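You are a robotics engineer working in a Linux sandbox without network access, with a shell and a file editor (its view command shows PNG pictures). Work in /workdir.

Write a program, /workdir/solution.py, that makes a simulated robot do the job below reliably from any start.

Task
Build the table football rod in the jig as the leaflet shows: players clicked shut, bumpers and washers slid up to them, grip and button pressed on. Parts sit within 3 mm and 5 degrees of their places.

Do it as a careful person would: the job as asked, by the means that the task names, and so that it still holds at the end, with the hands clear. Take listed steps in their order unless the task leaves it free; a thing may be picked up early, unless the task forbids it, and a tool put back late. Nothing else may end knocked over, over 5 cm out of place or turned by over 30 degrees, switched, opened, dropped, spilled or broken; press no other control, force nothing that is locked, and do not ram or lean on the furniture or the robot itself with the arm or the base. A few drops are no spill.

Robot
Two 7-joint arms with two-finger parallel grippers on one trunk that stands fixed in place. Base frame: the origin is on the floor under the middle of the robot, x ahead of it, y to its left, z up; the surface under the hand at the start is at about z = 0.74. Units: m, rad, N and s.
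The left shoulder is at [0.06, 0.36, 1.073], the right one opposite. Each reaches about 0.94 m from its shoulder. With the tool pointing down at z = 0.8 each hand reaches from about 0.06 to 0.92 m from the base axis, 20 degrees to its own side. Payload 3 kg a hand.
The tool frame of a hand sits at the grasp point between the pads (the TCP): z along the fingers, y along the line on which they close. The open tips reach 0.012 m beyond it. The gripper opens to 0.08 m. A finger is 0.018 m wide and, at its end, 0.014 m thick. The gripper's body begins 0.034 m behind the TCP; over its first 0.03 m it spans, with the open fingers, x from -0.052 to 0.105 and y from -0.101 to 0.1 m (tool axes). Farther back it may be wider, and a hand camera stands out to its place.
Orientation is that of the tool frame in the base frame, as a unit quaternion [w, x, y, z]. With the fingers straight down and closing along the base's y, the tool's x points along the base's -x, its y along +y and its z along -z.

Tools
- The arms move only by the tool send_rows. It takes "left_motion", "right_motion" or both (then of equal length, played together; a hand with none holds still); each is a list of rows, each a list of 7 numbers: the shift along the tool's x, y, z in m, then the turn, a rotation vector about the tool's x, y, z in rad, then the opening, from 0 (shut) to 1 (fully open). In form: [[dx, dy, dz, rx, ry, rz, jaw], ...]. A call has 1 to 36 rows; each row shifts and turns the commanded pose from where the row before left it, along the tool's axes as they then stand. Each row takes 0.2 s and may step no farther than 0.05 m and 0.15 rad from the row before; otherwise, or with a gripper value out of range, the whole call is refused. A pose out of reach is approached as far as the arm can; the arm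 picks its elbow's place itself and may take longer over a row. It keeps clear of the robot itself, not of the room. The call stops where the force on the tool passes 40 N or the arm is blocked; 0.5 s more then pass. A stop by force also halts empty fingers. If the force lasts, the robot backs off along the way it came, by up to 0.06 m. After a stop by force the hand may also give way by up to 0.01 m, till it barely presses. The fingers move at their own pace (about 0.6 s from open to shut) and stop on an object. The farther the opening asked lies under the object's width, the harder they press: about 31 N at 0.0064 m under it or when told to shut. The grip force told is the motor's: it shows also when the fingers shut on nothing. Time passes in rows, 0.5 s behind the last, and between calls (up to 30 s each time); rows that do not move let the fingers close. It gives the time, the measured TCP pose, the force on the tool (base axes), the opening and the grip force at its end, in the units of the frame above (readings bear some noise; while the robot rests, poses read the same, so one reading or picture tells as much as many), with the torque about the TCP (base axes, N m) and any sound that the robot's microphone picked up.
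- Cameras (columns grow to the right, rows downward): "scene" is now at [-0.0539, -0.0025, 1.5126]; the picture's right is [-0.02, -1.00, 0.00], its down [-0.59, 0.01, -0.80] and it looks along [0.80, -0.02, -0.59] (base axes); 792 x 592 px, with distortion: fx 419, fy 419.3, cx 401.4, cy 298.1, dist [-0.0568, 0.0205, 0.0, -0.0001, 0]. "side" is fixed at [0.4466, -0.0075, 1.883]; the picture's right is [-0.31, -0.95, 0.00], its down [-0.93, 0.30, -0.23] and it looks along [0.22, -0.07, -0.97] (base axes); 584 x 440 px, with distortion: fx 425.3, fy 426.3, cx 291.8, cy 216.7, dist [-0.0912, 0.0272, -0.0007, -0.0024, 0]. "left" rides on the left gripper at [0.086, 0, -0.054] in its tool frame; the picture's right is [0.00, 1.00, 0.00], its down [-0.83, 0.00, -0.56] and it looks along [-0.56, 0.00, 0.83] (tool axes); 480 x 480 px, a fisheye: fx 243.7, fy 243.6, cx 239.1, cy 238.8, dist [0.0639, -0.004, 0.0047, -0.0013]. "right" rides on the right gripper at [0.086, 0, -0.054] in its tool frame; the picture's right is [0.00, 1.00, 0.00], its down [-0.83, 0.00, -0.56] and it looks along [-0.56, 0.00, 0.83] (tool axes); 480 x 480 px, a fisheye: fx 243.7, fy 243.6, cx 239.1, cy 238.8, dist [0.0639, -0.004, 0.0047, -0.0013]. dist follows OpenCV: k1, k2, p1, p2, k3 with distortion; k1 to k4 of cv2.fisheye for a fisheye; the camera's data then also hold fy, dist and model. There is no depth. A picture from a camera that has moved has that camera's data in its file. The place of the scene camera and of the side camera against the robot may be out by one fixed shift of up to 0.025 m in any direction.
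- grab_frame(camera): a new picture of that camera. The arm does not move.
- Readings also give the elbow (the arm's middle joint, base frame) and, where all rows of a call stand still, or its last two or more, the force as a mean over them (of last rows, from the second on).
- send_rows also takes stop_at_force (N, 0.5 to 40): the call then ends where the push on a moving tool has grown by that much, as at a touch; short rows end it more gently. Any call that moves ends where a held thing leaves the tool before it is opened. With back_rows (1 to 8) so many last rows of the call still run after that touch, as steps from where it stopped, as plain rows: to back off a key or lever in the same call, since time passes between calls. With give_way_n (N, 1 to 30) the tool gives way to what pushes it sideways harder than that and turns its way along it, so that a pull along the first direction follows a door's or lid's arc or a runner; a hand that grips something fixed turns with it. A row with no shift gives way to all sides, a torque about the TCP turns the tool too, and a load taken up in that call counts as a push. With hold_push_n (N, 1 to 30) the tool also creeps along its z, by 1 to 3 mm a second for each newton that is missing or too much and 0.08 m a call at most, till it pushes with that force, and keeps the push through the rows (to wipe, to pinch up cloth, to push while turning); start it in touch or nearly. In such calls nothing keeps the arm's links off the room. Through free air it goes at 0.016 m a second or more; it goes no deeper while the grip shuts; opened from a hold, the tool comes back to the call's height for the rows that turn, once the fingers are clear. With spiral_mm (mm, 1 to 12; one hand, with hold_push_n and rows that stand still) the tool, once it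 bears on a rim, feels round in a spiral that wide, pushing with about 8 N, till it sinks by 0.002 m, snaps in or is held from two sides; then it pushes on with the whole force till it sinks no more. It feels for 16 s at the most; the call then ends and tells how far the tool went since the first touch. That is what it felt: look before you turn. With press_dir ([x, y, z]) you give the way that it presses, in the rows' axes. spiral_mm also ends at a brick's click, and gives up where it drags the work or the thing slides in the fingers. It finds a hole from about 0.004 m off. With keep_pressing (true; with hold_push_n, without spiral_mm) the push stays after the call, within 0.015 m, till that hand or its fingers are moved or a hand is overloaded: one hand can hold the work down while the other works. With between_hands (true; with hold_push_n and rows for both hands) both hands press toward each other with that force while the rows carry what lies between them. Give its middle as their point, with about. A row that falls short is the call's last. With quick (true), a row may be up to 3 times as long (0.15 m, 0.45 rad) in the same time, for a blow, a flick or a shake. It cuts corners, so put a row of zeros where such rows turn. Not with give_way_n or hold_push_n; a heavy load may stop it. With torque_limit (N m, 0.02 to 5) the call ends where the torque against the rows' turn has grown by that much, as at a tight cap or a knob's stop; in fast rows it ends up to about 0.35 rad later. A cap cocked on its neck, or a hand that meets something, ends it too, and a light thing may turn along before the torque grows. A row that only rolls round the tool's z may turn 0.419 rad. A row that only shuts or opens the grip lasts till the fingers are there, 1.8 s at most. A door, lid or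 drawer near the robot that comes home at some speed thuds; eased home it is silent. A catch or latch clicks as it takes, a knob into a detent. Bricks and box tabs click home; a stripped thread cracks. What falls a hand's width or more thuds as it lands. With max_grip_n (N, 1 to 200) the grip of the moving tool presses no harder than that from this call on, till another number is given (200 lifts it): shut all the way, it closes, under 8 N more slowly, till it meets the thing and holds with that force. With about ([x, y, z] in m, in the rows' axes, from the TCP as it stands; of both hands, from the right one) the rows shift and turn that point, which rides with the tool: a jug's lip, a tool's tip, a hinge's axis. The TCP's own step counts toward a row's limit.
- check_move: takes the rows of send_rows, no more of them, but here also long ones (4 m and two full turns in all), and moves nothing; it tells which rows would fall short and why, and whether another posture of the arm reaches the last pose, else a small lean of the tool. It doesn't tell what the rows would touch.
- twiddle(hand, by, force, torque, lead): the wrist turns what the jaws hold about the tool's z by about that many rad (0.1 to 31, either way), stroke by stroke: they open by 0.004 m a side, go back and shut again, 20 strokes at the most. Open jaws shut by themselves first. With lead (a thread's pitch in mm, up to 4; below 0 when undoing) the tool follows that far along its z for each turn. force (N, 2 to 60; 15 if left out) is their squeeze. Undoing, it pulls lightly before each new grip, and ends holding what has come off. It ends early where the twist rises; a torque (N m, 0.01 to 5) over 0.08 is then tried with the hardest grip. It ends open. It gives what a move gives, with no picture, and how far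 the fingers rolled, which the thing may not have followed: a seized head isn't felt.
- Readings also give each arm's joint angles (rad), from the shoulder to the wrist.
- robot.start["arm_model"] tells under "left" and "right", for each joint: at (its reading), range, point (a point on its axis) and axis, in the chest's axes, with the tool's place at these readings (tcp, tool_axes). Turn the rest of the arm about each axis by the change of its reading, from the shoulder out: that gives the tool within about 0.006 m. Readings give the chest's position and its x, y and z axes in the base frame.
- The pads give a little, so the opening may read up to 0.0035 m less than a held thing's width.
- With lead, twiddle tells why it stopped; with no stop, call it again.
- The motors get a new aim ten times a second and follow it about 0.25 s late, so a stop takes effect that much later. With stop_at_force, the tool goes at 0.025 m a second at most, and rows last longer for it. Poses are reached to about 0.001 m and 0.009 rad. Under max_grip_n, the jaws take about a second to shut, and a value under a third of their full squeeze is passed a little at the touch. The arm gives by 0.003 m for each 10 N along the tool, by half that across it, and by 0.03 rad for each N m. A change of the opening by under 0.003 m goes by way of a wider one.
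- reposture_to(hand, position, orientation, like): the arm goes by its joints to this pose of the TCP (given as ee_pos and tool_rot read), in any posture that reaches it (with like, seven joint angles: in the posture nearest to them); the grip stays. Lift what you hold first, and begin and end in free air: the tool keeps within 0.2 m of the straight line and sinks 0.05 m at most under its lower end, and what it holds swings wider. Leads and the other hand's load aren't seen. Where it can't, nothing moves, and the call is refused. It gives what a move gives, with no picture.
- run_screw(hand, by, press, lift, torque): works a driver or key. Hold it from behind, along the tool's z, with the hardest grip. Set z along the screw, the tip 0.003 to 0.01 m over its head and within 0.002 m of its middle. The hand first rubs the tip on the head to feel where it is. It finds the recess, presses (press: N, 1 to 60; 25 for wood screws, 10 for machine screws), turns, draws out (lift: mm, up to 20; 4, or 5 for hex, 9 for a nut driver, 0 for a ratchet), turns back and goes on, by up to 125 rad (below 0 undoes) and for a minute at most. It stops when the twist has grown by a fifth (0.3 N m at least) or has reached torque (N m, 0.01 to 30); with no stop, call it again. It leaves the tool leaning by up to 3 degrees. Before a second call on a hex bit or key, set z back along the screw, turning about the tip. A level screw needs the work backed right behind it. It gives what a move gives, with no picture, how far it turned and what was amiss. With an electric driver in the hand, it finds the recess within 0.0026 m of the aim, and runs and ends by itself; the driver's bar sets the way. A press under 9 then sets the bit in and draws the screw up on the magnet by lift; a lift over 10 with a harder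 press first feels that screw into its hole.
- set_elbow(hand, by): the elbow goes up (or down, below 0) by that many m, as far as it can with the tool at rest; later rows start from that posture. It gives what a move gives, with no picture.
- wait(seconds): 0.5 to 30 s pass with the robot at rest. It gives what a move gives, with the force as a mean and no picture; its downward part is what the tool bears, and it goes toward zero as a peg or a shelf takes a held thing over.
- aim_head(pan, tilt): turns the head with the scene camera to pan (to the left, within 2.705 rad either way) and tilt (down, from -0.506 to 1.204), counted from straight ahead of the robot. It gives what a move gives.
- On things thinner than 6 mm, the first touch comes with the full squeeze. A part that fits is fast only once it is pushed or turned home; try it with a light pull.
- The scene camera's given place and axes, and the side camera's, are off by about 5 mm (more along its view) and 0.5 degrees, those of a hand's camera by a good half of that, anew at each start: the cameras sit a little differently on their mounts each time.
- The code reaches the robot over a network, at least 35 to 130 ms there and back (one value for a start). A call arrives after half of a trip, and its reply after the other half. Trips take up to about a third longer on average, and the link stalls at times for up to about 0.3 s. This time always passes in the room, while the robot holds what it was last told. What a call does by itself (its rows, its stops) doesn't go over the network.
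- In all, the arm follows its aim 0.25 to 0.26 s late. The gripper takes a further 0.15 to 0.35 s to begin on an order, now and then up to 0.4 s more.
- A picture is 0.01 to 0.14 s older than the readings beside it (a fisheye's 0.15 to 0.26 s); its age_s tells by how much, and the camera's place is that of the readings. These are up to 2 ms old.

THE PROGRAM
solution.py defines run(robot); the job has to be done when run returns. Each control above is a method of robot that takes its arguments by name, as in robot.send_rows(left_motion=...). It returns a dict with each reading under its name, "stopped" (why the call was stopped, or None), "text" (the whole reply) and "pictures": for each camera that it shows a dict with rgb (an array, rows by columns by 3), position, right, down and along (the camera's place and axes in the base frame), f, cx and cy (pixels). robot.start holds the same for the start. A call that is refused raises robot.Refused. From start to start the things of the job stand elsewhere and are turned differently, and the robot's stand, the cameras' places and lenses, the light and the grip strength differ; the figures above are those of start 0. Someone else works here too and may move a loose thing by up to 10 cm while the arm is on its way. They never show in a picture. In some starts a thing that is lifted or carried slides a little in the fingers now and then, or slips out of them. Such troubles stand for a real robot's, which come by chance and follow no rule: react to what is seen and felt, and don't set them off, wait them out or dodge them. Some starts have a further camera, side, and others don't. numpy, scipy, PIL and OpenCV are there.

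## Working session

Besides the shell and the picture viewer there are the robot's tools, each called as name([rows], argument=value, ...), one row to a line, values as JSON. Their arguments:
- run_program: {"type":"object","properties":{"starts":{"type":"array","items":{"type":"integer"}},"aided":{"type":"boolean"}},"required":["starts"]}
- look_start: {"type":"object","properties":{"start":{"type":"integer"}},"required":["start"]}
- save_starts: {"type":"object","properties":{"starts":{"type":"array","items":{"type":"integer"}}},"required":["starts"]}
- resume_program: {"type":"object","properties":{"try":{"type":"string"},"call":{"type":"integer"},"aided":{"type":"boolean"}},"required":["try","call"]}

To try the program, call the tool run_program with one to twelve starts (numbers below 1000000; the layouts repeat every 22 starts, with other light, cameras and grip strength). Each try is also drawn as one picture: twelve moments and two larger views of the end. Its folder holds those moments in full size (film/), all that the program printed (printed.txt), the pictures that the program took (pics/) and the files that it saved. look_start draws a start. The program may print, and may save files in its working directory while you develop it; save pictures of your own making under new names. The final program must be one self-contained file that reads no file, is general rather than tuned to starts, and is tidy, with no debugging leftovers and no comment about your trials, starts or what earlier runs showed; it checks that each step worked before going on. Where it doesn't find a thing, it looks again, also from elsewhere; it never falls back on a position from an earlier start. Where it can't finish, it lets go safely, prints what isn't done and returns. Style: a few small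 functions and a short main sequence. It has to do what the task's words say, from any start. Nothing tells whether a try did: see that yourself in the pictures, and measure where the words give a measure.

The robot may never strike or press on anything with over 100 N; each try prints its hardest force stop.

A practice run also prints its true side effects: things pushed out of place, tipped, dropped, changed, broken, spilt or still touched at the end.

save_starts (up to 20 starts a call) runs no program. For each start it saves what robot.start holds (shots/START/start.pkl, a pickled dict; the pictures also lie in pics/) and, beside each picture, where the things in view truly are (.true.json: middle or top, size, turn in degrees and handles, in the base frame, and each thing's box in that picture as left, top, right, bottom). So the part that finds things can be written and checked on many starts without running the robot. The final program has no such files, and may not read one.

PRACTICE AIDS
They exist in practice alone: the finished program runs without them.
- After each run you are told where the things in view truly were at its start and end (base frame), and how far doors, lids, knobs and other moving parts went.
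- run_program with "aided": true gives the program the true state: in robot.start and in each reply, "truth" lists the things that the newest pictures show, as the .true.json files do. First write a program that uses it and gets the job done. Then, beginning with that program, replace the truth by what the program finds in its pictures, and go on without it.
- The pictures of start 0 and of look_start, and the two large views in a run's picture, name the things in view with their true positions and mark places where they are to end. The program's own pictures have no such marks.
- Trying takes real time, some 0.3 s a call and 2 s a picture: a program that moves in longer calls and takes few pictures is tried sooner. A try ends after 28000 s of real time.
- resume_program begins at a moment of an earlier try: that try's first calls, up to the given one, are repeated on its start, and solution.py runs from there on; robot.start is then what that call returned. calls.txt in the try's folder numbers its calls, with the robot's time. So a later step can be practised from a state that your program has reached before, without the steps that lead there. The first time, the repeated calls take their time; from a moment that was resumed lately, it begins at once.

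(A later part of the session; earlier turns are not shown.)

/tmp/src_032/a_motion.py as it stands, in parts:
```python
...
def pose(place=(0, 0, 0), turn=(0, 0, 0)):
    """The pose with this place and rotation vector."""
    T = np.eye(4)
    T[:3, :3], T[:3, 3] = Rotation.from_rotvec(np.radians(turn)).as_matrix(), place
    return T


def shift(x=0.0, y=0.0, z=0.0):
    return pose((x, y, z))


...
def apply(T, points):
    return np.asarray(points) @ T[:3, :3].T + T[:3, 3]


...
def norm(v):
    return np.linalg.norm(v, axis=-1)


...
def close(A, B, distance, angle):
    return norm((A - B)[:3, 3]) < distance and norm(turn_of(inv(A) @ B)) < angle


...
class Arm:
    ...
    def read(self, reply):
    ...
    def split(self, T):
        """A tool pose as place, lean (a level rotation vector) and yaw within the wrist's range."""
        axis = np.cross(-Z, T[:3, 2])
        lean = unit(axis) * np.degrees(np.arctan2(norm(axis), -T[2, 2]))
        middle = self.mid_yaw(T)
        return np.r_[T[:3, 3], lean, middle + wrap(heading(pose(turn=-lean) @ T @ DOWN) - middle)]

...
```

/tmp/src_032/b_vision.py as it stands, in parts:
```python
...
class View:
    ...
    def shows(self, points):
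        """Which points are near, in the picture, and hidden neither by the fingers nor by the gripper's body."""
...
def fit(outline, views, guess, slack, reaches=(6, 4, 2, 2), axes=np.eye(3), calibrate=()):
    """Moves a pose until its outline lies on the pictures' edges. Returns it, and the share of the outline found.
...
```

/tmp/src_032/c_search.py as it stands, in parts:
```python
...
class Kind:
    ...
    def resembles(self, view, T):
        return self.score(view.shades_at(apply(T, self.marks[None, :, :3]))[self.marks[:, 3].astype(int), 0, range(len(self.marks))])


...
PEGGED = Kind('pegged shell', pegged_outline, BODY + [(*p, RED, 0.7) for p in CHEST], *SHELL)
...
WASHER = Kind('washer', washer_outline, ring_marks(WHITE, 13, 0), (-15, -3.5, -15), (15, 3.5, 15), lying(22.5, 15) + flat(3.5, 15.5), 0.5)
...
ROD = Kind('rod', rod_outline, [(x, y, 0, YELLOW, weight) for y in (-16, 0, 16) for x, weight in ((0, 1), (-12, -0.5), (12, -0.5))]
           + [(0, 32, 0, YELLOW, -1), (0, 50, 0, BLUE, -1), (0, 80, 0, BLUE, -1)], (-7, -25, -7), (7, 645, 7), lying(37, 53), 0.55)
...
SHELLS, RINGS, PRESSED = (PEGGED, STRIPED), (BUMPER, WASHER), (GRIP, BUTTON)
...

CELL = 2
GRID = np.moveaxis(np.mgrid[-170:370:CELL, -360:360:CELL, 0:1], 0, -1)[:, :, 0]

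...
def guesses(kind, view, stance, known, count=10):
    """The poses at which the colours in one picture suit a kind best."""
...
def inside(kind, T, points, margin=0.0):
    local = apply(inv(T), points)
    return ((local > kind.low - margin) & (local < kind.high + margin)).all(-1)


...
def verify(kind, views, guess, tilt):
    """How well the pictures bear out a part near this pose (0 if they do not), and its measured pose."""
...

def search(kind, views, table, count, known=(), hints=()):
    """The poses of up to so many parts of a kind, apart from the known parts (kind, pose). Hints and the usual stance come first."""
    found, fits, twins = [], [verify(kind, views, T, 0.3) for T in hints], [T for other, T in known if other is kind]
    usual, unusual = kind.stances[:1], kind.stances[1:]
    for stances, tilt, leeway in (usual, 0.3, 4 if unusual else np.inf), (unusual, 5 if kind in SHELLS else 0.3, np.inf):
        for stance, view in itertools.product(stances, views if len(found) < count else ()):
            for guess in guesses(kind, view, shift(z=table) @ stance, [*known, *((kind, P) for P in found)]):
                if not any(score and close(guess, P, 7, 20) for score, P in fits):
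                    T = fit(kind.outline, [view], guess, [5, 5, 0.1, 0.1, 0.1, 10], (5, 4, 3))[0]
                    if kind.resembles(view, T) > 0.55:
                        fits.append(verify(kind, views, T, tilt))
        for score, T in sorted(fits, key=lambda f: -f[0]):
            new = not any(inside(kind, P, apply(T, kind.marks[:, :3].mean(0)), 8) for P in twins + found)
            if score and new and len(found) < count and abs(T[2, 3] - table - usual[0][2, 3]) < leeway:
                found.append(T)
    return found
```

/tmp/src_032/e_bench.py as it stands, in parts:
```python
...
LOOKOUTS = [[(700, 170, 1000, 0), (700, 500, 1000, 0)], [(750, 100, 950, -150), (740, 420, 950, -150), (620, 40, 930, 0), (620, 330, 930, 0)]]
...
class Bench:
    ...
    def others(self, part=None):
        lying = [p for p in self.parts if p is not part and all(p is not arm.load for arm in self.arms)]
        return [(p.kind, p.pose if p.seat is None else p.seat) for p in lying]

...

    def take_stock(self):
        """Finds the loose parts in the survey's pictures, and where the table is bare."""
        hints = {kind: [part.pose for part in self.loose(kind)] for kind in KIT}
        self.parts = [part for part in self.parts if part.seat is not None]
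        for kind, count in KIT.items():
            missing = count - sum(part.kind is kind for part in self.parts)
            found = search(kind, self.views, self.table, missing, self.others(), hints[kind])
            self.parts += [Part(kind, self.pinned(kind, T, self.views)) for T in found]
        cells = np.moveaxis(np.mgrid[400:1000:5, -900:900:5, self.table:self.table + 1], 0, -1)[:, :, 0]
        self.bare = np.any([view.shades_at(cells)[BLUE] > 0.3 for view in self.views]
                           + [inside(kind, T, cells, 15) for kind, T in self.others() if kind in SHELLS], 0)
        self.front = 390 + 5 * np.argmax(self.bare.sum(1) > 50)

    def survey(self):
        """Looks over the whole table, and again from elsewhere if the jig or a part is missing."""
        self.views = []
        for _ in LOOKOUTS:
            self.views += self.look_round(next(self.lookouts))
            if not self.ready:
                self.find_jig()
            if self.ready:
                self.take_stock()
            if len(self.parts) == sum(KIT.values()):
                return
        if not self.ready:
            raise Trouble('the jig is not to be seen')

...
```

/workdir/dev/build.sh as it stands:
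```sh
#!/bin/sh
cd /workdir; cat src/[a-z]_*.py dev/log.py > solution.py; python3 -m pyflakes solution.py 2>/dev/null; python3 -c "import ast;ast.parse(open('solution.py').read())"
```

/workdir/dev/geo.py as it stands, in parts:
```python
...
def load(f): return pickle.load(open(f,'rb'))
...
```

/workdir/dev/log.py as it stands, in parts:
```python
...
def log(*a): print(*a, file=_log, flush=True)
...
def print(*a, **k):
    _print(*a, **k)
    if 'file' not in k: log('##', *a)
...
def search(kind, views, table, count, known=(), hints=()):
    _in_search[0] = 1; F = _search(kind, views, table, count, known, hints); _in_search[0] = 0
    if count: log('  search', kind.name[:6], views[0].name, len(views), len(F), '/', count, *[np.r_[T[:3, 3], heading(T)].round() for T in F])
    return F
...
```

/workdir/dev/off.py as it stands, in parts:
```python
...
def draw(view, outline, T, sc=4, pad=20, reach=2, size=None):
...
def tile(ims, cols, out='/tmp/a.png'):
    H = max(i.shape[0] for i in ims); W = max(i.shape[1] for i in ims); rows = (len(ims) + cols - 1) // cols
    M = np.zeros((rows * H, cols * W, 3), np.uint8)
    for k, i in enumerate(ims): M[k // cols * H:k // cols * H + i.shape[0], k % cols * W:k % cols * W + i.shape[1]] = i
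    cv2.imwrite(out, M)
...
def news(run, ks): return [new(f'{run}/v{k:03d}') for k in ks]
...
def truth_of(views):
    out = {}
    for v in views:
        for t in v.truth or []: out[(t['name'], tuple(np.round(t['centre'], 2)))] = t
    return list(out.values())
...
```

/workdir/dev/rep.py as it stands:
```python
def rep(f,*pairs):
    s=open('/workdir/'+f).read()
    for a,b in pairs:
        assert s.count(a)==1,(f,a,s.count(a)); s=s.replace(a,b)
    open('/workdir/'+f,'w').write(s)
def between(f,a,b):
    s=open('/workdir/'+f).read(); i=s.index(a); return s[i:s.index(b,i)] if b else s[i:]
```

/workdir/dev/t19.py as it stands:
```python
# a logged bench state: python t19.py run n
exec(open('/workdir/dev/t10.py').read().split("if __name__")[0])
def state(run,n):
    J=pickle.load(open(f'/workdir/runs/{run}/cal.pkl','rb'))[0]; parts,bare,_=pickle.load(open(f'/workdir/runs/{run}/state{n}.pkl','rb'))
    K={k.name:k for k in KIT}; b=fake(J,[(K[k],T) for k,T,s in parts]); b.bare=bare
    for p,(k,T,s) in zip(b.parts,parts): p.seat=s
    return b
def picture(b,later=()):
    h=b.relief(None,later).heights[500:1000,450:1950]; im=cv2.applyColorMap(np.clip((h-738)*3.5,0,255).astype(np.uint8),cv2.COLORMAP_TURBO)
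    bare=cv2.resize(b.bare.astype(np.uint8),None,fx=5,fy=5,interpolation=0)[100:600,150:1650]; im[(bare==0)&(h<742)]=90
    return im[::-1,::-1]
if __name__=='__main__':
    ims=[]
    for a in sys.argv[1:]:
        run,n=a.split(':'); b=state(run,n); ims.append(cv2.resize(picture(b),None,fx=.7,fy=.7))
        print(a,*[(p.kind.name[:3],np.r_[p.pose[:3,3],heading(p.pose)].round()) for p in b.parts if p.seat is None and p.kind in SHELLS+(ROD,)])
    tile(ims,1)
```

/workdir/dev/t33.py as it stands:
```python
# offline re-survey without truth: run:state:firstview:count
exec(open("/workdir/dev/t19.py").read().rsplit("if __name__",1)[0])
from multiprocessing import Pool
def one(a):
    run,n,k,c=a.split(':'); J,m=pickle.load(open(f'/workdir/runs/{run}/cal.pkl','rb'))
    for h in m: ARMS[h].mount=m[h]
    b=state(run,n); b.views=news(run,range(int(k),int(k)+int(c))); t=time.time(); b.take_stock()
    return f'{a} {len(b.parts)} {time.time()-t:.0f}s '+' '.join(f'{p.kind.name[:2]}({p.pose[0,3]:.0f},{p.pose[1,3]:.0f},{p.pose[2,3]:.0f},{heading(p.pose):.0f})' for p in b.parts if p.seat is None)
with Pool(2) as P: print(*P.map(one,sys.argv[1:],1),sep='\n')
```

```bash
cd /workdir && cat > /tmp/v.py <<'E'
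exec(open("/workdir/dev/t19.py").read().rsplit("if __name__",1)[0])
ims=[]
def go_(a,kind,Ts):
    run,n,k,c=a.split(':'); J,m=pickle.load(open(f'/workdir/runs/{run}/cal.pkl','rb'))
    for h in m: ARMS[h].mount=m[h]
    vs=news(run,range(int(k),int(k)+int(c)))
    for T in Ts:
        s,P=verify(kind,vs,T,0.3); q=fit(kind.outline,vs,P,[.1]*6,(2,))[1]
        print(kind.name,P[:3,3],f's{s:.2f} q{q:.2f}',[round(kind.resembles(v,P),2) for v in vs if v.shows(P[:3,3])])
        ims.extend([draw(v,kind.outline,P,size=240,pad=30) for v in vs if v.shows(P[:3,3])][:3])
go_('031_start102:0:37:8',ROD,[shift(905,-491,777),shift(887,-407,782)])
go_('031_start102:1:46:4',WASHER,[shift(641,-366,763),pose((891,60,763),Z*150),shift(642,6,763)])
tile(ims,5)
E
OMP_NUM_THREADS=1 python /tmp/v.py | sed 's/np.float64//g'
```

```text
rod [ 905. -491.  777.] s0.00 q0.00 []
rod [ 885.68 -407.82  786.69] s1.16 q0.59 [(0.53)]
washer [ 642.73 -362.98  756.88] s1.91 q0.80 [(0.0), (1.0)]
washer [894.05  58.24 765.76] s0.00 q0.60 [(-0.13)]
washer [641.79   4.37 764.43] s1.80 q0.70 [(1.0), (1.0)]
```

View /tmp/a.png

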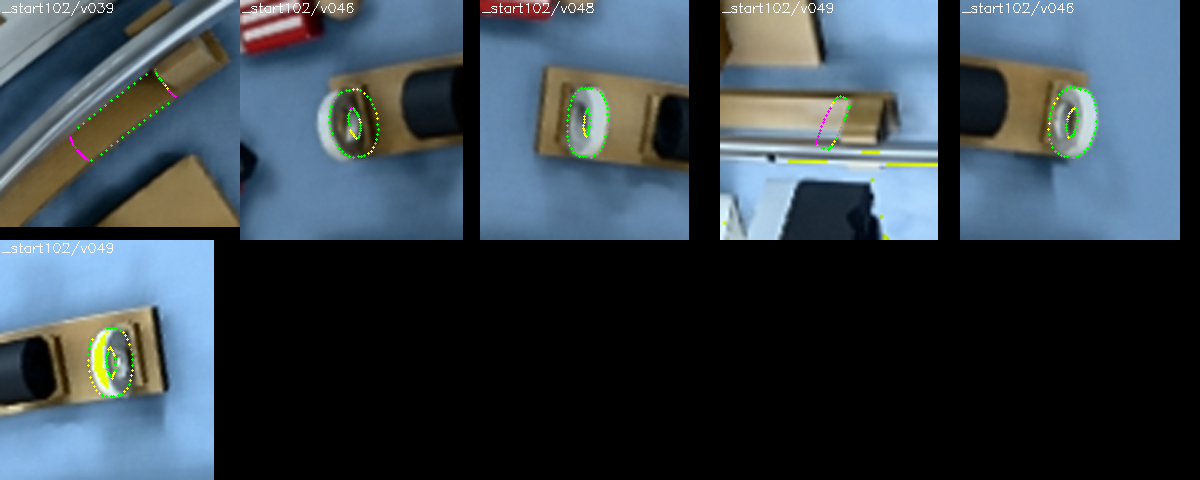

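```bash
cd /workdir && python - <<'E'
import pickle,numpy as np
R=pickle.load(open('/tmp/scores.pkl','rb'))
for k in sorted({r[0] for r in R}):
    best={}
    for n,s,e,T,run in R:
        if n==k and e<6:
            key=(run,round(T[0]/40),round(T[1]/40)); best[key]=max(best.get(key,0),s)
    bad=sorted([(round(float(s),2),round(float(e)) if e==e else -1) for n,s,e,T,r in R if n==k and not e<15])[::-1]
    print(k,len(best),np.sort(list(best.values()))[:6].round(2),bad[:8])
E
```

```text
bumper 32 [1.88 1.91 1.92 1.92 1.92 1.93] [(1.67, 221), (1.67, 221), (1.65, 220), (1.63, 221), (1.63, 219), (1.63, 219), (1.62, 221), (1.61, 221)]
button 16 [1.83 1.84 1.87 1.87 1.88 1.9 ] [(1.13, 395), (1.08, 370)]
grip 17 [1.51 1.53 1.53 1.58 1.6  1.63] []
pegged shell 48 [1.68 1.91 1.98 1.98 1.99 1.99] []
rod 11 [1.94 1.94 1.96 1.96 1.96 1.96] []
striped shell 48 [1.7  1.83 1.87 1.9  1.91 1.94] []
washer 30 [1.38 1.38 1.69 1.73 1.76 1.77] [(1.69, 283), (1.38, 16), (1.36, 16), (1.11, 18), (1.09, 286)]
```

```bash
cd /workdir && cat > /tmp/e.py <<'E'
exec(open('dev/rep.py').read())
rep('src/c_search.py',
(between('src/c_search.py','def search(',None),
'''def search(kind, views, table, count, known=(), hints=(), least=0):
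    """The poses of up to so many parts of a kind, apart from the known parts (kind, pose).

    Sure finds in the usual stance come first, then any that score more than least. Hints are poses worth trying.
    """
    found, fits, twins = [], [verify(kind, views, T, 0.3) for T in hints], [T for other, T in known if other is kind]
    usual, unusual = kind.stances[:1], kind.stances[1:]
    for stances, tilt, leeway, bar in (usual, 0.3, 4 if unusual else 20, SURE), (unusual, 5 if kind in SHELLS else 0.3, np.inf, least):
        for stance, view in itertools.product(stances, views if len(found) < count else ()):
            for guess in guesses(kind, view, shift(z=table) @ stance, [*known, *((kind, P) for P in found)]):
                if not any(score and close(guess, P, 7, 20) for score, P in fits):
                    T = fit(kind.outline, [view], guess, [5, 5, 0.1, 0.1, 0.1, 10], (5, 4, 3))[0]
                    if kind.resembles(view, T) > 0.55:
                        fits.append(verify(kind, views, T, tilt))
        for score, T in sorted(fits, key=lambda f: -f[0]):
            new = not any(inside(kind, P, apply(T, kind.marks[:, :3].mean(0)), 8) for P in twins + found)
            if score > bar and new and len(found) < count and abs(T[2, 3] - table - usual[0][2, 3]) < leeway:
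                found.append(T)
    return found


'''),
('CELL = 2\n','SURE = 1.3\nCELL = 2\n'))
rep('src/e_bench.py',
('def take_stock(self):','def take_stock(self, least):'),
('self.others(), hints[kind])','self.others(), hints[kind], least)'),
('        for _ in LOOKOUTS:\n','        for least in SURE, 0:\n'),
('self.take_stock()','self.take_stock(least)'))
rep('dev/log.py',('known=(), hints=()):','known=(), hints=(), least=0):'),('count, known, hints)','count, known, hints, least)'))
for f in 't26','t31','t33': rep(f'dev/{f}.py',('b.take_stock()','b.take_stock(SURE)'))
E
python /tmp/e.py; export OMP_NUM_THREADS=1; python dev/t33.py 031_start102:1:46:4 031_start102:0:37:8; python dev/t26.py | cut -c1-150 | head -16
```

```text
031_start102:1:46:4 13 9s st(584,-399,747,91) st(703,-507,747,-47) st(705,-614,747,-4) ro(905,-491,777,0) gr(643,-151,762,0) bu(639,-45,763,0) bu(639,-315,763,0) wa(642,5,763,0) wa(891,60,763,150) bu(641,-252,761,0)
031_start102:0:37:8 12 35s st(702,-507,747,-47) st(584,-398,747,91) st(704,-613,747,-4) gr(641,-151,762,0) bu(639,-45,763,0) bu(639,-315,763,0) wa(642,6,763,0) wa(641,-366,763,0) bu(641,-252,761,0)
025_start30 13 pe1 pe2 pe1 st1 st1 st2 ro1 gr2 bu0 bu0 wa2 wa0 bu1
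025_start29 13 pe0 pe0 pe0 st1 st1 st1 ro1 gr2 bu1 bu0 wa1 wa1 bu1
025_start32 13 pe2 pe1 pe1 st1 st2 st1 ro1 gr1 bu1 bu1 wa1 wa1 bu0
025_start31 13 pe0 pe0 pe1 st1 st1 st1 ro1 gr1 bu1 bu1 wa1 wa0 bu1
025_start33 13 pe1 pe1 pe1 st1 st2 st2 ro1 gr2 bu1 bu1 wa1 wa1 bu2
025_start35 13 pe2 pe1 pe1 st1 st1 st1 ro2 gr3 bu1 bu1 wa2 wa1 bu1
025_start37 13 pe1 pe2 pe1 st2 st2 st2 ro2 gr2 bu1 bu1 wa2 wa2 bu2
025_start38 13 pe2 pe1 pe2 st2 st1 st1 ro2 gr2 bu0 bu0 wa0 wa1 bu1
025_start40 13 pe1 pe1 pe1 st1 st2 st1 ro2 gr2 bu0 bu0 wa1 wa0 bu1
025_start39 13 pe1 pe1 pe1 st2 st2 st2 ro2 gr2 bu1 bu1 wa1 wa8 bu2
025_start42 13 pe1 pe1 pe1 st1 st1 st1 ro1 gr2 bu1 bu0 wa1 wa1 bu1
025_start41 13 pe0 pe1 pe0 st1 st1 st1 ro2 gr2 bu0 bu0 wa1 wa1 bu1
027_start1 13 pe1 pe1 pe1 st1 st1 st1 ro2 gr1 bu1 bu1 wa2 wa1 bu0
027_start14 13 pe0 pe1 pe1 st0 st1 st0 ro2 gr2 bu1 bu1 wa1 wa1 bu1
027_start6 13 pe1 pe1 pe1 st2 st2 st2 ro3 gr2 bu1 bu0 wa1 wa2 bu1
027_start9 13 pe1 pe1 pe1 st1 st1 st1 ro1 gr2 bu1 bu0 wa1 wa5 bu1
```

```bash
cd /workdir && cat > dev/t34.py <<'E'
# offline re-surveys of all logged troubles in aided runs
exec(open("/workdir/dev/t19.py").read().rsplit("if __name__",1)[0])
import re
from multiprocessing import Pool
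def err(kind,T,truth):
    c=apply(T,(kind.low+kind.high)/2); return min([norm(c+Z*2.5*(kind is PEGGED)-np.array(t['centre'])*1000) for t in truth if kind.name.split()[0] in t['name']]+[999])
cases=[]
for d in sorted(sum((glob.glob(f'/workdir/runs/{r}_*') for r in sys.argv[1:]),[])):
    L=open(d+'/log.txt').read(); k=0
    for m in re.finditer(r'## inject drop (\w+).*?  state(\d+)\n(?:##[^\n]*\n)*  search \w+ v(\d+) (\d+)',L,re.S): cases.append((d[14:],m[2],int(m[3]),int(m[4]),m[1]))
def one(c):
    run,n,k,cnt,what=c; J,m=pickle.load(open(f'/workdir/runs/{run}/cal.pkl','rb'))
    for h in m: ARMS[h].mount=m[h]
    b=state(run,n); b.views=news(run,range(k,k+cnt)); t=time.time(); b.take_stock(SURE); tr=truth_of(b.views)
    return f'{run}:{n}:{k}:{cnt} {what} {len(b.parts)} {time.time()-t:.0f}s '+' '.join(f'{p.kind.name[:3]}{e:.0f}' for p in b.parts if p.seat is None and (e:=err(p.kind,p.pose,tr))>3.5)
with Pool(2) as P: print(*P.map(one,cases,1),sep='\n')
E
export OMP_NUM_THREADS=1; timeout 570 python dev/t34.py 028 029 030 > /tmp/before.txt; cat /tmp/before.txt
```

```text
(no output)
```

```bash
cd /workdir && export OMP_NUM_THREADS=1; sed -i 's/^with Pool(2) as P: print.*/with Pool(2) as P:\n    for r in P.imap(one,cases): print(r,flush=True)/' dev/t34.py; grep -c "inject drop" runs/0{28,29,30}*/log.txt | tr '\n' ' '; cat > /tmp/e.py <<'E'
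exec(open('dev/rep.py').read())
rep('src/c_search.py',
('''    usual, unusual = kind.stances[:1], kind.stances[1:]
    for stances, tilt, leeway, bar in (usual, 0.3, 4 if unusual else 20, SURE), (unusual, 5 if kind in SHELLS else 0.3, np.inf, least):
''','''    for stances, tilt, bar in (kind.stances[:1], 0.3, SURE), (kind.stances[1:], 5 if kind in SHELLS else 0.3, least):
'''),
(' and abs(T[2, 3] - table - usual[0][2, 3]) < leeway',''))
E
python /tmp/e.py; sh dev/build.sh; rm -rf /tmp/src_032; cp -r src /tmp/src_032; python dev/t33.py 031_start102:1:46:4; (python dev/t34.py 028 029 030 > /tmp/after.txt 2>&1; python dev/t26.py > /tmp/t26.txt 2>&1) &
sleep 1
```

```text
runs/028_start1/log.txt:3 runs/028_start14/log.txt:1 runs/028_start17/log.txt:3 runs/028_start19/log.txt:2 runs/028_start9/log.txt:1 runs/029_start0/log.txt:1 runs/029_start2/log.txt:4 runs/029_start3/log.txt:1 runs/029_start4/log.txt:4 runs/029_start5/log.txt:2 runs/029_start7/log.txt:4 runs/030_start10/log.txt:2 runs/030_start11/log.txt:4 runs/030_start13/log.txt:3 runs/030_start3/log.txt:4 runs/030_start5/log.txt:3 031_start102:1:46:4 13 10s st(584,-399,747,91) st(703,-507,747,-47) st(705,-614,747,-4) ro(905,-491,777,0) gr(643,-151,762,0) bu(639,-45,763,0) bu(639,-315,763,0) wa(642,-366,763,0) wa(642,5,763,0) bu(641,-252,761,0)
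```

run_program(starts=[112,113,114,115,116,117,118,119,120,121,131,132])

```text
start 112: the program ran to its end; ended at 1000 s after 629 calls; force stops 0; side effects: none; picture: runs/033_start112/film.png
truly, at the start (base frame, m): steel rod middle [0.905, -0.13, 0.777], turned 90.0 degrees; pegged player shell middle [0.755, 0.308, 0.749], turned -122.0 degrees; pegged player shell middle [0.818, 0.18, 0.749], turned 39.0 degrees; pegged player shell middle [0.636, 0.2, 0.749], turned 114.0 degrees; rubber bumper middle [0.639, 0.005, 0.763], turned 0.0 degrees; nylon washer middle [0.641, 0.056, 0.763], turned -180.0 degrees; rubber bumper middle [0.639, -0.265, 0.763], turned 0.0 degrees; nylon washer middle [0.641, -0.316, 0.763], turned -180.0 degrees; striped player shell middle [0.64, -0.568, 0.746], turned 122.0 degrees; striped player shell middle [0.635, -0.415, 0.746], turned 110.0 degrees; striped player shell middle [0.862, -0.47, 0.746], turned 0.0 degrees; wooden grip middle [0.641, -0.1, 0.762], turned 180.0 degrees; end button middle [0.641, -0.199, 0.761], turned 134.0 degrees
truly, at the end (base frame, m): steel rod middle [0.81, -0.165, 0.793], turned 121.0 degrees; pegged player shell middle [0.787, -0.13, 0.789], turned -89.0 degrees; pegged player shell middle [0.787, 0.039, 0.789], turned -90.0 degrees; pegged player shell middle [0.787, -0.299, 0.789], turned -89.0 degrees; rubber bumper middle [0.81, 0.068, 0.792], turned 0.0 degrees; nylon washer middle [0.81, 0.084, 0.792], turned 180.0 degrees; rubber bumper middle [0.81, -0.329, 0.792], turned 0.0 degrees; nylon washer middle [0.81, -0.345, 0.792], turned -180.0 degrees; striped player shell middle [0.787, 0.039, 0.8], turned -90.0 degrees; striped player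 shell middle [0.787, -0.13, 0.8], turned -89.0 degrees; striped player shell middle [0.787, -0.3, 0.8], turned -89.0 degrees; wooden grip middle [0.81, -0.503, 0.793], turned 180.0 degrees; end button middle [0.81, -0.553, 0.793], turned 1.0 degrees; floor fan vanes middle [0.45, 0.763, 0.99], turned to 0.0 degrees (shut 0.0, open 180.0)
truly, parts that move: floor fan vanes turns from 0 (shut) to 180 (open) degrees: 0 at the start, 0 to 0 on the way, 0 at the end
The rod is built.

start 113: the program ran to its end; ended at 975 s after 613 calls; force stops 0; side effects: none; picture: runs/033_start113/film.png
truly, at the start (base frame, m): steel rod middle [0.905, -0.13, 0.777], turned 90.0 degrees; pegged player shell middle [0.798, 0.188, 0.749], turned 44.0 degrees; pegged player shell middle [0.582, 0.144, 0.749], turned 172.0 degrees; pegged player shell middle [0.703, 0.35, 0.749], turned -69.0 degrees; rubber bumper middle [0.639, 0.005, 0.763], turned 0.0 degrees; nylon washer middle [0.641, 0.056, 0.763], turned -180.0 degrees; rubber bumper middle [0.639, -0.265, 0.763], turned 0.0 degrees; nylon washer middle [0.641, -0.316, 0.763], turned -180.0 degrees; striped player shell middle [0.81, -0.45, 0.746], turned -133.0 degrees; striped player shell middle [0.635, -0.422, 0.746], turned -62.0 degrees; striped player shell middle [0.664, -0.571, 0.746], turned -162.0 degrees; wooden grip middle [0.641, -0.1, 0.762], turned 180.0 degrees; end button middle [0.641, -0.199, 0.761], turned 134.0 degrees
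truly, at the end (base frame, m): steel rod middle [0.81, -0.163, 0.793], turned 66.0 degrees; pegged player shell middle [0.787, -0.129, 0.789], turned -89.0 degrees; pegged player shell middle [0.787, -0.299, 0.789], turned -89.0 degrees; pegged player shell middle [0.787, 0.041, 0.789], turned -90.0 degrees; rubber bumper middle [0.81, 0.07, 0.792], turned 0.0 degrees; nylon washer middle [0.81, 0.085, 0.792], turned 180.0 degrees; rubber bumper middle [0.81, -0.328, 0.792], turned 0.0 degrees; nylon washer middle [0.81, -0.344, 0.792], turned -180.0 degrees; striped player shell middle [0.787, -0.129, 0.8], turned -89.0 degrees; striped player shell middle [0.787, -0.299, 0.8], turned -89.0 degrees; striped player shell middle [0.787, 0.041, 0.8], turned -90.0 degrees; wooden grip middle [0.81, -0.502, 0.793], turned 180.0 degrees; end button middle [0.81, -0.552, 0.793], turned 1.0 degrees; floor fan vanes middle [0.45, 0.763, 0.99], turned to 0.0 degrees (shut 0.0, open 180.0)
truly, parts that move: floor fan vanes turns from 0 (shut) to 180 (open) degrees: 0 at the start, 0 to 0 on the way, 0 at the end
The rod is built.

start 114: the program ran to its end; ended at 1010 s after 658 calls; force stops 0; side effects: none; picture: runs/033_start114/film.png
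truly, at the start (base frame, m): steel rod middle [0.905, -0.13, 0.777], turned 90.0 degrees; pegged player shell middle [0.625, 0.165, 0.749], turned -24.0 degrees; pegged player shell middle [0.75, 0.197, 0.749], turned -139.0 degrees; pegged player shell middle [0.717, 0.352, 0.749], turned 24.0 degrees; rubber bumper middle [0.639, 0.005, 0.763], turned 0.0 degrees; nylon washer middle [0.641, 0.056, 0.763], turned -180.0 degrees; rubber bumper middle [0.639, -0.265, 0.763], turned 0.0 degrees; nylon washer middle [0.642, -0.316, 0.763], turned -180.0 degrees; striped player shell middle [0.72, -0.406, 0.746], turned -89.0 degrees; striped player shell middle [0.581, -0.426, 0.746], turned 164.0 degrees; striped player shell middle [0.724, -0.615, 0.746], turned 28.0 degrees; wooden grip middle [0.641, -0.1, 0.762], turned 180.0 degrees; end button middle [0.641, -0.199, 0.761], turned 134.0 degrees
truly, at the end (base frame, m): steel rod middle [0.81, -0.164, 0.793], turned 143.0 degrees; pegged player shell middle [0.787, -0.299, 0.789], turned -89.0 degrees; pegged player shell middle [0.787, -0.129, 0.789], turned -89.0 degrees; pegged player shell middle [0.787, 0.04, 0.789], turned -90.0 degrees; rubber bumper middle [0.81, 0.069, 0.792], turned 0.0 degrees; nylon washer middle [0.81, 0.085, 0.792], turned 180.0 degrees; rubber bumper middle [0.81, -0.329, 0.792], turned 0.0 degrees; nylon washer middle [0.81, -0.345, 0.792], turned -180.0 degrees; striped player shell middle [0.787, 0.04, 0.8], turned -90.0 degrees; striped player shell middle [0.787, -0.299, 0.8], turned -89.0 degrees; striped player shell middle [0.787, -0.129, 0.8], turned -89.0 degrees; wooden grip middle [0.81, -0.502, 0.793], turned 180.0 degrees; end button middle [0.81, -0.553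, 0.793], turned 1.0 degrees; floor fan vanes middle [0.45, 0.764, 0.99], turned to 0.0 degrees (shut 0.0, open 180.0)
truly, parts that move: floor fan vanes turns from 0 (shut) to 180 (open) degrees: 0 at the start, 0 to 0 on the way, 0 at the end
The rod is built.

start 115: the program ran to its end; ended at 905 s after 595 calls; force stops 0; side effects: none; picture: runs/033_start115/film.png
truly, at the start (base frame, m): steel rod middle [0.905, -0.13, 0.777], turned 90.0 degrees; pegged player shell middle [0.751, 0.303, 0.749], turned -146.0 degrees; pegged player shell middle [0.631, 0.144, 0.749], turned 146.0 degrees; pegged player shell middle [0.61, 0.331, 0.749], turned 22.0 degrees; rubber bumper middle [0.639, 0.005, 0.763], turned 0.0 degrees; nylon washer middle [0.641, 0.056, 0.763], turned -180.0 degrees; rubber bumper middle [0.639, -0.265, 0.763], turned 0.0 degrees; nylon washer middle [0.641, -0.316, 0.763], turned -180.0 degrees; striped player shell middle [0.641, -0.435, 0.747], turned -87.0 degrees; striped player shell middle [0.642, -0.578, 0.746], turned -140.0 degrees; striped player shell middle [0.791, -0.498, 0.746], turned -174.0 degrees; wooden grip middle [0.641, -0.1, 0.762], turned 180.0 degrees; end button middle [0.641, -0.199, 0.761], turned 134.0 degrees
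truly, at the end (base frame, m): steel rod middle [0.81, -0.164, 0.793], turned 166.0 degrees; pegged player shell middle [0.787, -0.129, 0.789], turned -89.0 degrees; pegged player shell middle [0.787, -0.299, 0.789], turned -89.0 degrees; pegged player shell middle [0.787, 0.04, 0.789], turned -90.0 degrees; rubber bumper middle [0.81, 0.069, 0.792], turned 0.0 degrees; nylon washer middle [0.81, 0.085, 0.792], turned -180.0 degrees; rubber bumper middle [0.81, -0.329, 0.792], turned 180.0 degrees; nylon washer middle [0.81, -0.344, 0.792], turned 180.0 degrees; striped player shell middle [0.787, -0.129, 0.8], turned -89.0 degrees; striped player shell middle [0.787, 0.04, 0.8], turned -89.0 degrees; striped player shell middle [0.787, -0.299, 0.8], turned -89.0 degrees; wooden grip middle [0.81, -0.502, 0.793], turned 179.0 degrees; end button middle [0.81, -0.552, 0.793], turned 1.0 degrees; floor fan vanes middle [0.45, 0.763, 0.99], turned to 0.0 degrees (shut 0.0, open 180.0)
truly, parts that move: floor fan vanes turns from 0 (shut) to 180 (open) degrees: 0 at the start, 0 to 0 on the way, 0 at the end
The rod is built.

start 116: the program ran to its end; ended at 922 s after 578 calls; force stops 0; side effects: none; picture: runs/033_start116/film.png
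truly, at the start (base frame, m): steel rod middle [0.905, -0.13, 0.777], turned 90.0 degrees; pegged player shell middle [0.739, 0.328, 0.749], turned 108.0 degrees; pegged player shell middle [0.627, 0.193, 0.749], turned 45.0 degrees; pegged player shell middle [0.801, 0.185, 0.749], turned -166.0 degrees; rubber bumper middle [0.639, 0.005, 0.763], turned 0.0 degrees; nylon washer middle [0.641, 0.056, 0.763], turned -180.0 degrees; rubber bumper middle [0.639, -0.265, 0.763], turned 0.0 degrees; nylon washer middle [0.642, -0.316, 0.763], turned -180.0 degrees; striped player shell middle [0.659, -0.374, 0.746], turned -110.0 degrees; striped player shell middle [0.711, -0.457, 0.746], turned -94.0 degrees; striped player shell middle [0.76, -0.587, 0.746], turned 137.0 degrees; wooden grip middle [0.641, -0.1, 0.762], turned 180.0 degrees; end button middle [0.641, -0.199, 0.761], turned 134.0 degrees
truly, at the end (base frame, m): steel rod middle [0.81, -0.164, 0.793], turned 93.0 degrees; pegged player shell middle [0.787, 0.04, 0.789], turned -90.0 degrees; pegged player shell middle [0.787, -0.299, 0.789], turned -89.0 degrees; pegged player shell middle [0.787, -0.129, 0.789], turned -89.0 degrees; rubber bumper middle [0.81, 0.069, 0.792], turned 0.0 degrees; nylon washer middle [0.81, 0.085, 0.792], turned -180.0 degrees; rubber bumper middle [0.81, -0.329, 0.792], turned 180.0 degrees; nylon washer middle [0.81, -0.344, 0.792], turned 180.0 degrees; striped player shell middle [0.787, -0.299, 0.8], turned -89.0 degrees; striped player shell middle [0.787, -0.129, 0.8], turned -89.0 degrees; striped player shell middle [0.787, 0.04, 0.8], turned -90.0 degrees; wooden grip middle [0.81, -0.502, 0.793], turned 180.0 degrees; end button middle [0.81, -0.552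, 0.793], turned 1.0 degrees; floor fan vanes middle [0.45, 0.764, 0.99], turned to 0.0 degrees (shut 0.0, open 180.0)
truly, parts that move: floor fan vanes turns from 0 (shut) to 180 (open) degrees: 0 at the start, 0 to 0 on the way, 0 at the end
The rod is built.

start 117: the program ran to its end; ended at 1018 s after 658 calls; force stops 0; side effects: none; picture: runs/033_start117/film.png
truly, at the start (base frame, m): steel rod middle [0.905, -0.18, 0.777], turned 90.0 degrees; pegged player shell middle [0.706, 0.077, 0.749], turned -67.0 degrees; pegged player shell middle [0.729, 0.199, 0.749], turned -91.0 degrees; pegged player shell middle [0.682, 0.312, 0.749], turned -11.0 degrees; rubber bumper middle [0.639, -0.045, 0.763], turned 0.0 degrees; nylon washer middle [0.641, 0.006, 0.763], turned -180.0 degrees; rubber bumper middle [0.639, -0.315, 0.763], turned 0.0 degrees; nylon washer middle [0.642, -0.366, 0.763], turned -180.0 degrees; striped player shell middle [0.738, -0.544, 0.746], turned 80.0 degrees; striped player shell middle [0.609, -0.481, 0.746], turned 162.0 degrees; striped player shell middle [0.745, -0.643, 0.746], turned 84.0 degrees; wooden grip middle [0.641, -0.15, 0.762], turned 180.0 degrees; end button middle [0.641, -0.249, 0.761], turned 134.0 degrees
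truly, at the end (base frame, m): steel rod middle [0.81, -0.214, 0.793], turned 164.0 degrees; pegged player shell middle [0.787, -0.01, 0.789], turned -90.0 degrees; pegged player shell middle [0.787, -0.349, 0.789], turned -89.0 degrees; pegged player shell middle [0.787, -0.179, 0.789], turned -89.0 degrees; rubber bumper middle [0.81, 0.019, 0.792], turned 0.0 degrees; nylon washer middle [0.81, 0.035, 0.792], turned 180.0 degrees; rubber bumper middle [0.81, -0.379, 0.792], turned 0.0 degrees; nylon washer middle [0.81, -0.394, 0.792], turned 180.0 degrees; striped player shell middle [0.787, -0.349, 0.8], turned -88.0 degrees; striped player shell middle [0.787, -0.179, 0.8], turned -89.0 degrees; striped player shell middle [0.787, -0.01, 0.8], turned -90.0 degrees; wooden grip middle [0.81, -0.552, 0.793], turned 1.0 degrees; end button middle [0.81, -0.602, 0.793], turned 2.0 degrees; floor fan vanes middle [0.45, 0.714, 0.99], turned to 0.0 degrees (shut 0.0, open 180.0)
truly, parts that move: floor fan vanes turns from 0 (shut) to 180 (open) degrees: 0 at the start, 0 to 0 on the way, 0 at the end
The rod is built.

start 118: the program ran to its end; ended at 978 s after 639 calls; force stops 0; side effects: none; picture: runs/033_start118/film.png
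truly, at the start (base frame, m): steel rod middle [0.905, -0.13, 0.777], turned 90.0 degrees; pegged player shell middle [0.719, 0.145, 0.749], turned 124.0 degrees; pegged player shell middle [0.832, 0.256, 0.749], turned 179.0 degrees; pegged player shell middle [0.64, 0.356, 0.749], turned 103.0 degrees; rubber bumper middle [0.639, 0.005, 0.763], turned 0.0 degrees; nylon washer middle [0.641, 0.056, 0.763], turned -180.0 degrees; rubber bumper middle [0.639, -0.265, 0.763], turned 0.0 degrees; nylon washer middle [0.642, -0.316, 0.763], turned -180.0 degrees; striped player shell middle [0.65, -0.432, 0.746], turned 74.0 degrees; striped player shell middle [0.833, -0.436, 0.746], turned -82.0 degrees; striped player shell middle [0.629, -0.548, 0.746], turned -150.0 degrees; wooden grip middle [0.641, -0.1, 0.762], turned 180.0 degrees; end button middle [0.641, -0.199, 0.761], turned 134.0 degrees
truly, at the end (base frame, m): steel rod middle [0.81, -0.164, 0.793], turned 166.0 degrees; pegged player shell middle [0.787, -0.129, 0.789], turned -89.0 degrees; pegged player shell middle [0.787, 0.04, 0.789], turned -90.0 degrees; pegged player shell middle [0.787, -0.299, 0.789], turned -89.0 degrees; rubber bumper middle [0.809, 0.069, 0.792], turned 0.0 degrees; nylon washer middle [0.809, 0.085, 0.792], turned 180.0 degrees; rubber bumper middle [0.81, -0.329, 0.792], turned 0.0 degrees; nylon washer middle [0.81, -0.344, 0.792], turned 180.0 degrees; striped player shell middle [0.787, -0.299, 0.8], turned -88.0 degrees; striped player shell middle [0.787, -0.129, 0.8], turned -88.0 degrees; striped player shell middle [0.787, 0.04, 0.8], turned -90.0 degrees; wooden grip middle [0.81, -0.502, 0.793], turned 178.0 degrees; end button middle [0.81, -0.552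, 0.793], turned 178.0 degrees; floor fan vanes middle [0.45, 0.764, 0.99], turned to 0.0 degrees (shut 0.0, open 180.0)
truly, parts that move: floor fan vanes turns from 0 (shut) to 180 (open) degrees: 0 at the start, 0 to 0 on the way, 0 at the end
The rod is built.

start 119: the program ran to its end; ended at 975 s after 632 calls; force stops 0; side effects: none; picture: runs/033_start119/film.png
truly, at the start (base frame, m): steel rod middle [0.905, 0.07, 0.777], turned 90.0 degrees; pegged player shell middle [0.642, 0.355, 0.749], turned 176.0 degrees; pegged player shell middle [0.756, 0.527, 0.749], turned -90.0 degrees; pegged player shell middle [0.786, 0.399, 0.749], turned -117.0 degrees; rubber bumper middle [0.639, 0.205, 0.763], turned 0.0 degrees; nylon washer middle [0.641, 0.256, 0.763], turned -180.0 degrees; rubber bumper middle [0.639, -0.065, 0.763], turned 0.0 degrees; nylon washer middle [0.641, -0.116, 0.763], turned -180.0 degrees; striped player shell middle [0.611, -0.205, 0.746], turned -100.0 degrees; striped player shell middle [0.806, -0.285, 0.746], turned -177.0 degrees; striped player shell middle [0.627, -0.379, 0.746], turned 158.0 degrees; wooden grip middle [0.641, 0.1, 0.762], turned 180.0 degrees; end button middle [0.641, 0.001, 0.761], turned 134.0 degrees
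truly, at the end (base frame, m): steel rod middle [0.81, 0.036, 0.793], turned 143.0 degrees; pegged player shell middle [0.787, -0.099, 0.789], turned -89.0 degrees; pegged player shell middle [0.787, 0.24, 0.789], turned -90.0 degrees; pegged player shell middle [0.787, 0.071, 0.789], turned -89.0 degrees; rubber bumper middle [0.81, 0.269, 0.792], turned -179.0 degrees; nylon washer middle [0.81, 0.285, 0.792], turned 0.0 degrees; rubber bumper middle [0.81, -0.129, 0.792], turned 0.0 degrees; nylon washer middle [0.81, -0.144, 0.792], turned -180.0 degrees; striped player shell middle [0.787, -0.099, 0.8], turned -89.0 degrees; striped player shell middle [0.787, 0.071, 0.8], turned -89.0 degrees; striped player shell middle [0.787, 0.24, 0.8], turned -89.0 degrees; wooden grip middle [0.81, -0.302, 0.793], turned 0.0 degrees; end button middle [0.81, -0.353, 0.793], turned 180.0 degrees
truly, parts that move: floor fan vanes turns from 0 (shut) to 180 (open) degrees: 0 at the start, 0 to 0 on the way, 0 at the end
The rod is built.

start 120: the program ran to its end; ended at 920 s after 595 calls; force stops 0; side effects: none; picture: runs/033_start120/film.png
truly, at the start (base frame, m): steel rod middle [0.905, -0.13, 0.777], turned 90.0 degrees; pegged player shell middle [0.582, -0.014, 0.749], turned 5.0 degrees; pegged player shell middle [0.663, 0.149, 0.749], turned 82.0 degrees; pegged player shell middle [0.74, 0.309, 0.749], turned 23.0 degrees; rubber bumper middle [0.639, 0.005, 0.763], turned 0.0 degrees; nylon washer middle [0.641, 0.056, 0.763], turned -180.0 degrees; rubber bumper middle [0.639, -0.265, 0.763], turned 0.0 degrees; nylon washer middle [0.642, -0.316, 0.763], turned -180.0 degrees; striped player shell middle [0.629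, -0.39, 0.746], turned -47.0 degrees; striped player shell middle [0.731, -0.526, 0.747], turned -89.0 degrees; striped player shell middle [0.745, -0.607, 0.746], turned -111.0 degrees; wooden grip middle [0.641, -0.1, 0.762], turned 180.0 degrees; end button middle [0.641, -0.199, 0.761], turned 134.0 degrees
truly, at the end (base frame, m): steel rod middle [0.81, -0.164, 0.793], turned 149.0 degrees; pegged player shell middle [0.787, 0.04, 0.789], turned -90.0 degrees; pegged player shell middle [0.788, -0.299, 0.789], turned -89.0 degrees; pegged player shell middle [0.787, -0.129, 0.789], turned -89.0 degrees; rubber bumper middle [0.81, 0.069, 0.792], turned 0.0 degrees; nylon washer middle [0.81, 0.085, 0.792], turned -179.0 degrees; rubber bumper middle [0.811, -0.329, 0.792], turned -180.0 degrees; nylon washer middle [0.811, -0.344, 0.792], turned -180.0 degrees; striped player shell middle [0.788, -0.299, 0.8], turned -89.0 degrees; striped player shell middle [0.787, -0.129, 0.8], turned -89.0 degrees; striped player shell middle [0.787, 0.04, 0.8], turned -89.0 degrees; wooden grip middle [0.811, -0.502, 0.793], turned 178.0 degrees; end button middle [0.811, -0.553, 0.793], turned 176.0 degrees; floor fan vanes middle [0.45, 0.764, 0.99], turned to 0.0 degrees (shut 0.0, open 180.0)
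truly, parts that move: floor fan vanes turns from 0 (shut) to 180 (open) degrees: 0 at the start, 0 to 0 on the way, 0 at the end
The rod is built.

start 121: the program ran to its end; ended at 992 s after 661 calls; force stops 0; side effects: none; picture: runs/033_start121/film.png
truly, at the start (base frame, m): steel rod middle [0.905, -0.13, 0.777], turned 90.0 degrees; pegged player shell middle [0.562, 0.066, 0.749], turned 6.0 degrees; pegged player shell middle [0.774, 0.217, 0.749], turned -158.0 degrees; pegged player shell middle [0.629, 0.345, 0.749], turned 119.0 degrees; rubber bumper middle [0.639, 0.005, 0.763], turned 0.0 degrees; nylon washer middle [0.641, 0.056, 0.763], turned -180.0 degrees; rubber bumper middle [0.639, -0.265, 0.763], turned 0.0 degrees; nylon washer middle [0.642, -0.316, 0.763], turned -180.0 degrees; striped player shell middle [0.687, -0.438, 0.746], turned -50.0 degrees; striped player shell middle [0.847, -0.475, 0.746], turned 167.0 degrees; striped player shell middle [0.712, -0.541, 0.746], turned -93.0 degrees; wooden grip middle [0.641, -0.1, 0.762], turned 180.0 degrees; end button middle [0.641, -0.199, 0.761], turned 134.0 degrees
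truly, at the end (base frame, m): steel rod middle [0.81, -0.164, 0.793], turned 142.0 degrees; pegged player shell middle [0.787, -0.299, 0.789], turned -89.0 degrees; pegged player shell middle [0.787, -0.129, 0.789], turned -89.0 degrees; pegged player shell middle [0.787, 0.04, 0.789], turned -90.0 degrees; rubber bumper middle [0.81, 0.069, 0.792], turned 0.0 degrees; nylon washer middle [0.81, 0.085, 0.792], turned 180.0 degrees; rubber bumper middle [0.809, -0.328, 0.792], turned 0.0 degrees; nylon washer middle [0.809, -0.344, 0.792], turned -180.0 degrees; striped player shell middle [0.787, -0.299, 0.8], turned -89.0 degrees; striped player shell middle [0.787, -0.129, 0.8], turned -89.0 degrees; striped player shell middle [0.787, 0.04, 0.8], turned -90.0 degrees; wooden grip middle [0.809, -0.502, 0.793], turned 180.0 degrees; end button middle [0.809, -0.552, 0.793], turned 1.0 degrees; floor fan vanes middle [0.45, 0.764, 0.99], turned to 0.0 degrees (shut 0.0, open 180.0)
truly, parts that move: floor fan vanes turns from 0 (shut) to 180 (open) degrees: 0 at the start, 0 to 0 on the way, 0 at the end
The rod is built.

start 131: the program ran to its end; ended at 920 s after 584 calls; force stops 0; side effects: none; picture: runs/033_start131/film.png
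truly, at the start (base frame, m): steel rod middle [0.905, -0.13, 0.777], turned 90.0 degrees; pegged player shell middle [0.643, 0.121, 0.749], turned 109.0 degrees; pegged player shell middle [0.698, 0.222, 0.749], turned 105.0 degrees; pegged player shell middle [0.705, 0.331, 0.749], turned -52.0 degrees; rubber bumper middle [0.639, 0.005, 0.763], turned 0.0 degrees; nylon washer middle [0.641, 0.056, 0.763], turned -180.0 degrees; rubber bumper middle [0.639, -0.265, 0.763], turned 0.0 degrees; nylon washer middle [0.642, -0.316, 0.763], turned -180.0 degrees; striped player shell middle [0.681, -0.304, 0.746], turned 5.0 degrees; striped player shell middle [0.827, -0.548, 0.746], turned 22.0 degrees; striped player shell middle [0.652, -0.532, 0.746], turned 42.0 degrees; wooden grip middle [0.641, -0.1, 0.762], turned 180.0 degrees; end button middle [0.641, -0.199, 0.761], turned 134.0 degrees
truly, at the end (base frame, m): steel rod middle [0.81, -0.164, 0.793], turned 171.0 degrees; pegged player shell middle [0.787, -0.299, 0.789], turned -89.0 degrees; pegged player shell middle [0.787, -0.129, 0.789], turned -89.0 degrees; pegged player shell middle [0.787, 0.04, 0.789], turned -90.0 degrees; rubber bumper middle [0.809, 0.069, 0.792], turned 0.0 degrees; nylon washer middle [0.809, 0.085, 0.792], turned -180.0 degrees; rubber bumper middle [0.81, -0.328, 0.792], turned 180.0 degrees; nylon washer middle [0.81, -0.344, 0.792], turned 180.0 degrees; striped player shell middle [0.787, -0.299, 0.8], turned -89.0 degrees; striped player shell middle [0.787, 0.04, 0.8], turned -89.0 degrees; striped player shell middle [0.787, -0.129, 0.8], turned -89.0 degrees; wooden grip middle [0.81, -0.502, 0.793], turned 180.0 degrees; end button middle [0.81, -0.552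, 0.793], turned 178.0 degrees; floor fan vanes middle [0.45, 0.764, 0.99], turned to 0.0 degrees (shut 0.0, open 180.0)
truly, parts that move: floor fan vanes turns from 0 (shut) to 180 (open) degrees: 0 at the start, 0 to 0 on the way, 0 at the end
The rod is built.

start 132: the program ran to its end; ended at 1002 s after 650 calls; force stops 0; side effects: none; picture: runs/033_start132/film.png
truly, at the start (base frame, m): steel rod middle [0.905, -0.13, 0.777], turned 90.0 degrees; pegged player shell middle [0.641, 0.116, 0.749], turned -115.0 degrees; pegged player shell middle [0.776, 0.279, 0.749], turned 8.0 degrees; pegged player shell middle [0.672, 0.287, 0.749], turned 170.0 degrees; rubber bumper middle [0.639, 0.005, 0.763], turned 0.0 degrees; nylon washer middle [0.641, 0.056, 0.763], turned -180.0 degrees; rubber bumper middle [0.639, -0.265, 0.763], turned 0.0 degrees; nylon washer middle [0.642, -0.316, 0.763], turned -180.0 degrees; striped player shell middle [0.714, -0.464, 0.746], turned -2.0 degrees; striped player shell middle [0.624, -0.427, 0.746], turned -24.0 degrees; striped player shell middle [0.766, -0.668, 0.746], turned 107.0 degrees; wooden grip middle [0.641, -0.1, 0.762], turned 180.0 degrees; end button middle [0.641, -0.199, 0.761], turned 134.0 degrees
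truly, at the end (base frame, m): steel rod middle [0.81, -0.164, 0.793], turned 25.0 degrees; pegged player shell middle [0.788, -0.299, 0.789], turned -89.0 degrees; pegged player shell middle [0.787, 0.04, 0.789], turned -90.0 degrees; pegged player shell middle [0.787, -0.129, 0.789], turned -89.0 degrees; rubber bumper middle [0.809, 0.069, 0.792], turned -180.0 degrees; nylon washer middle [0.809, 0.085, 0.792], turned -180.0 degrees; rubber bumper middle [0.811, -0.328, 0.792], turned -180.0 degrees; nylon washer middle [0.811, -0.344, 0.792], turned -180.0 degrees; striped player shell middle [0.788, -0.299, 0.8], turned -89.0 degrees; striped player shell middle [0.787, -0.129, 0.8], turned -89.0 degrees; striped player shell middle [0.787, 0.04, 0.8], turned -90.0 degrees; wooden grip middle [0.811, -0.502, 0.793], turned 180.0 degrees; end button middle [0.811, -0.553, 0.793], turned 179.0 degrees; floor fan vanes middle [0.45, 0.764, 0.99], turned to 0.0 degrees (shut 0.0, open 180.0)
truly, parts that move: floor fan vanes turns from 0 (shut) to 180 (open) degrees: 0 at the start, 0 to 0 on the way, 0 at the end
The rod is built.
```

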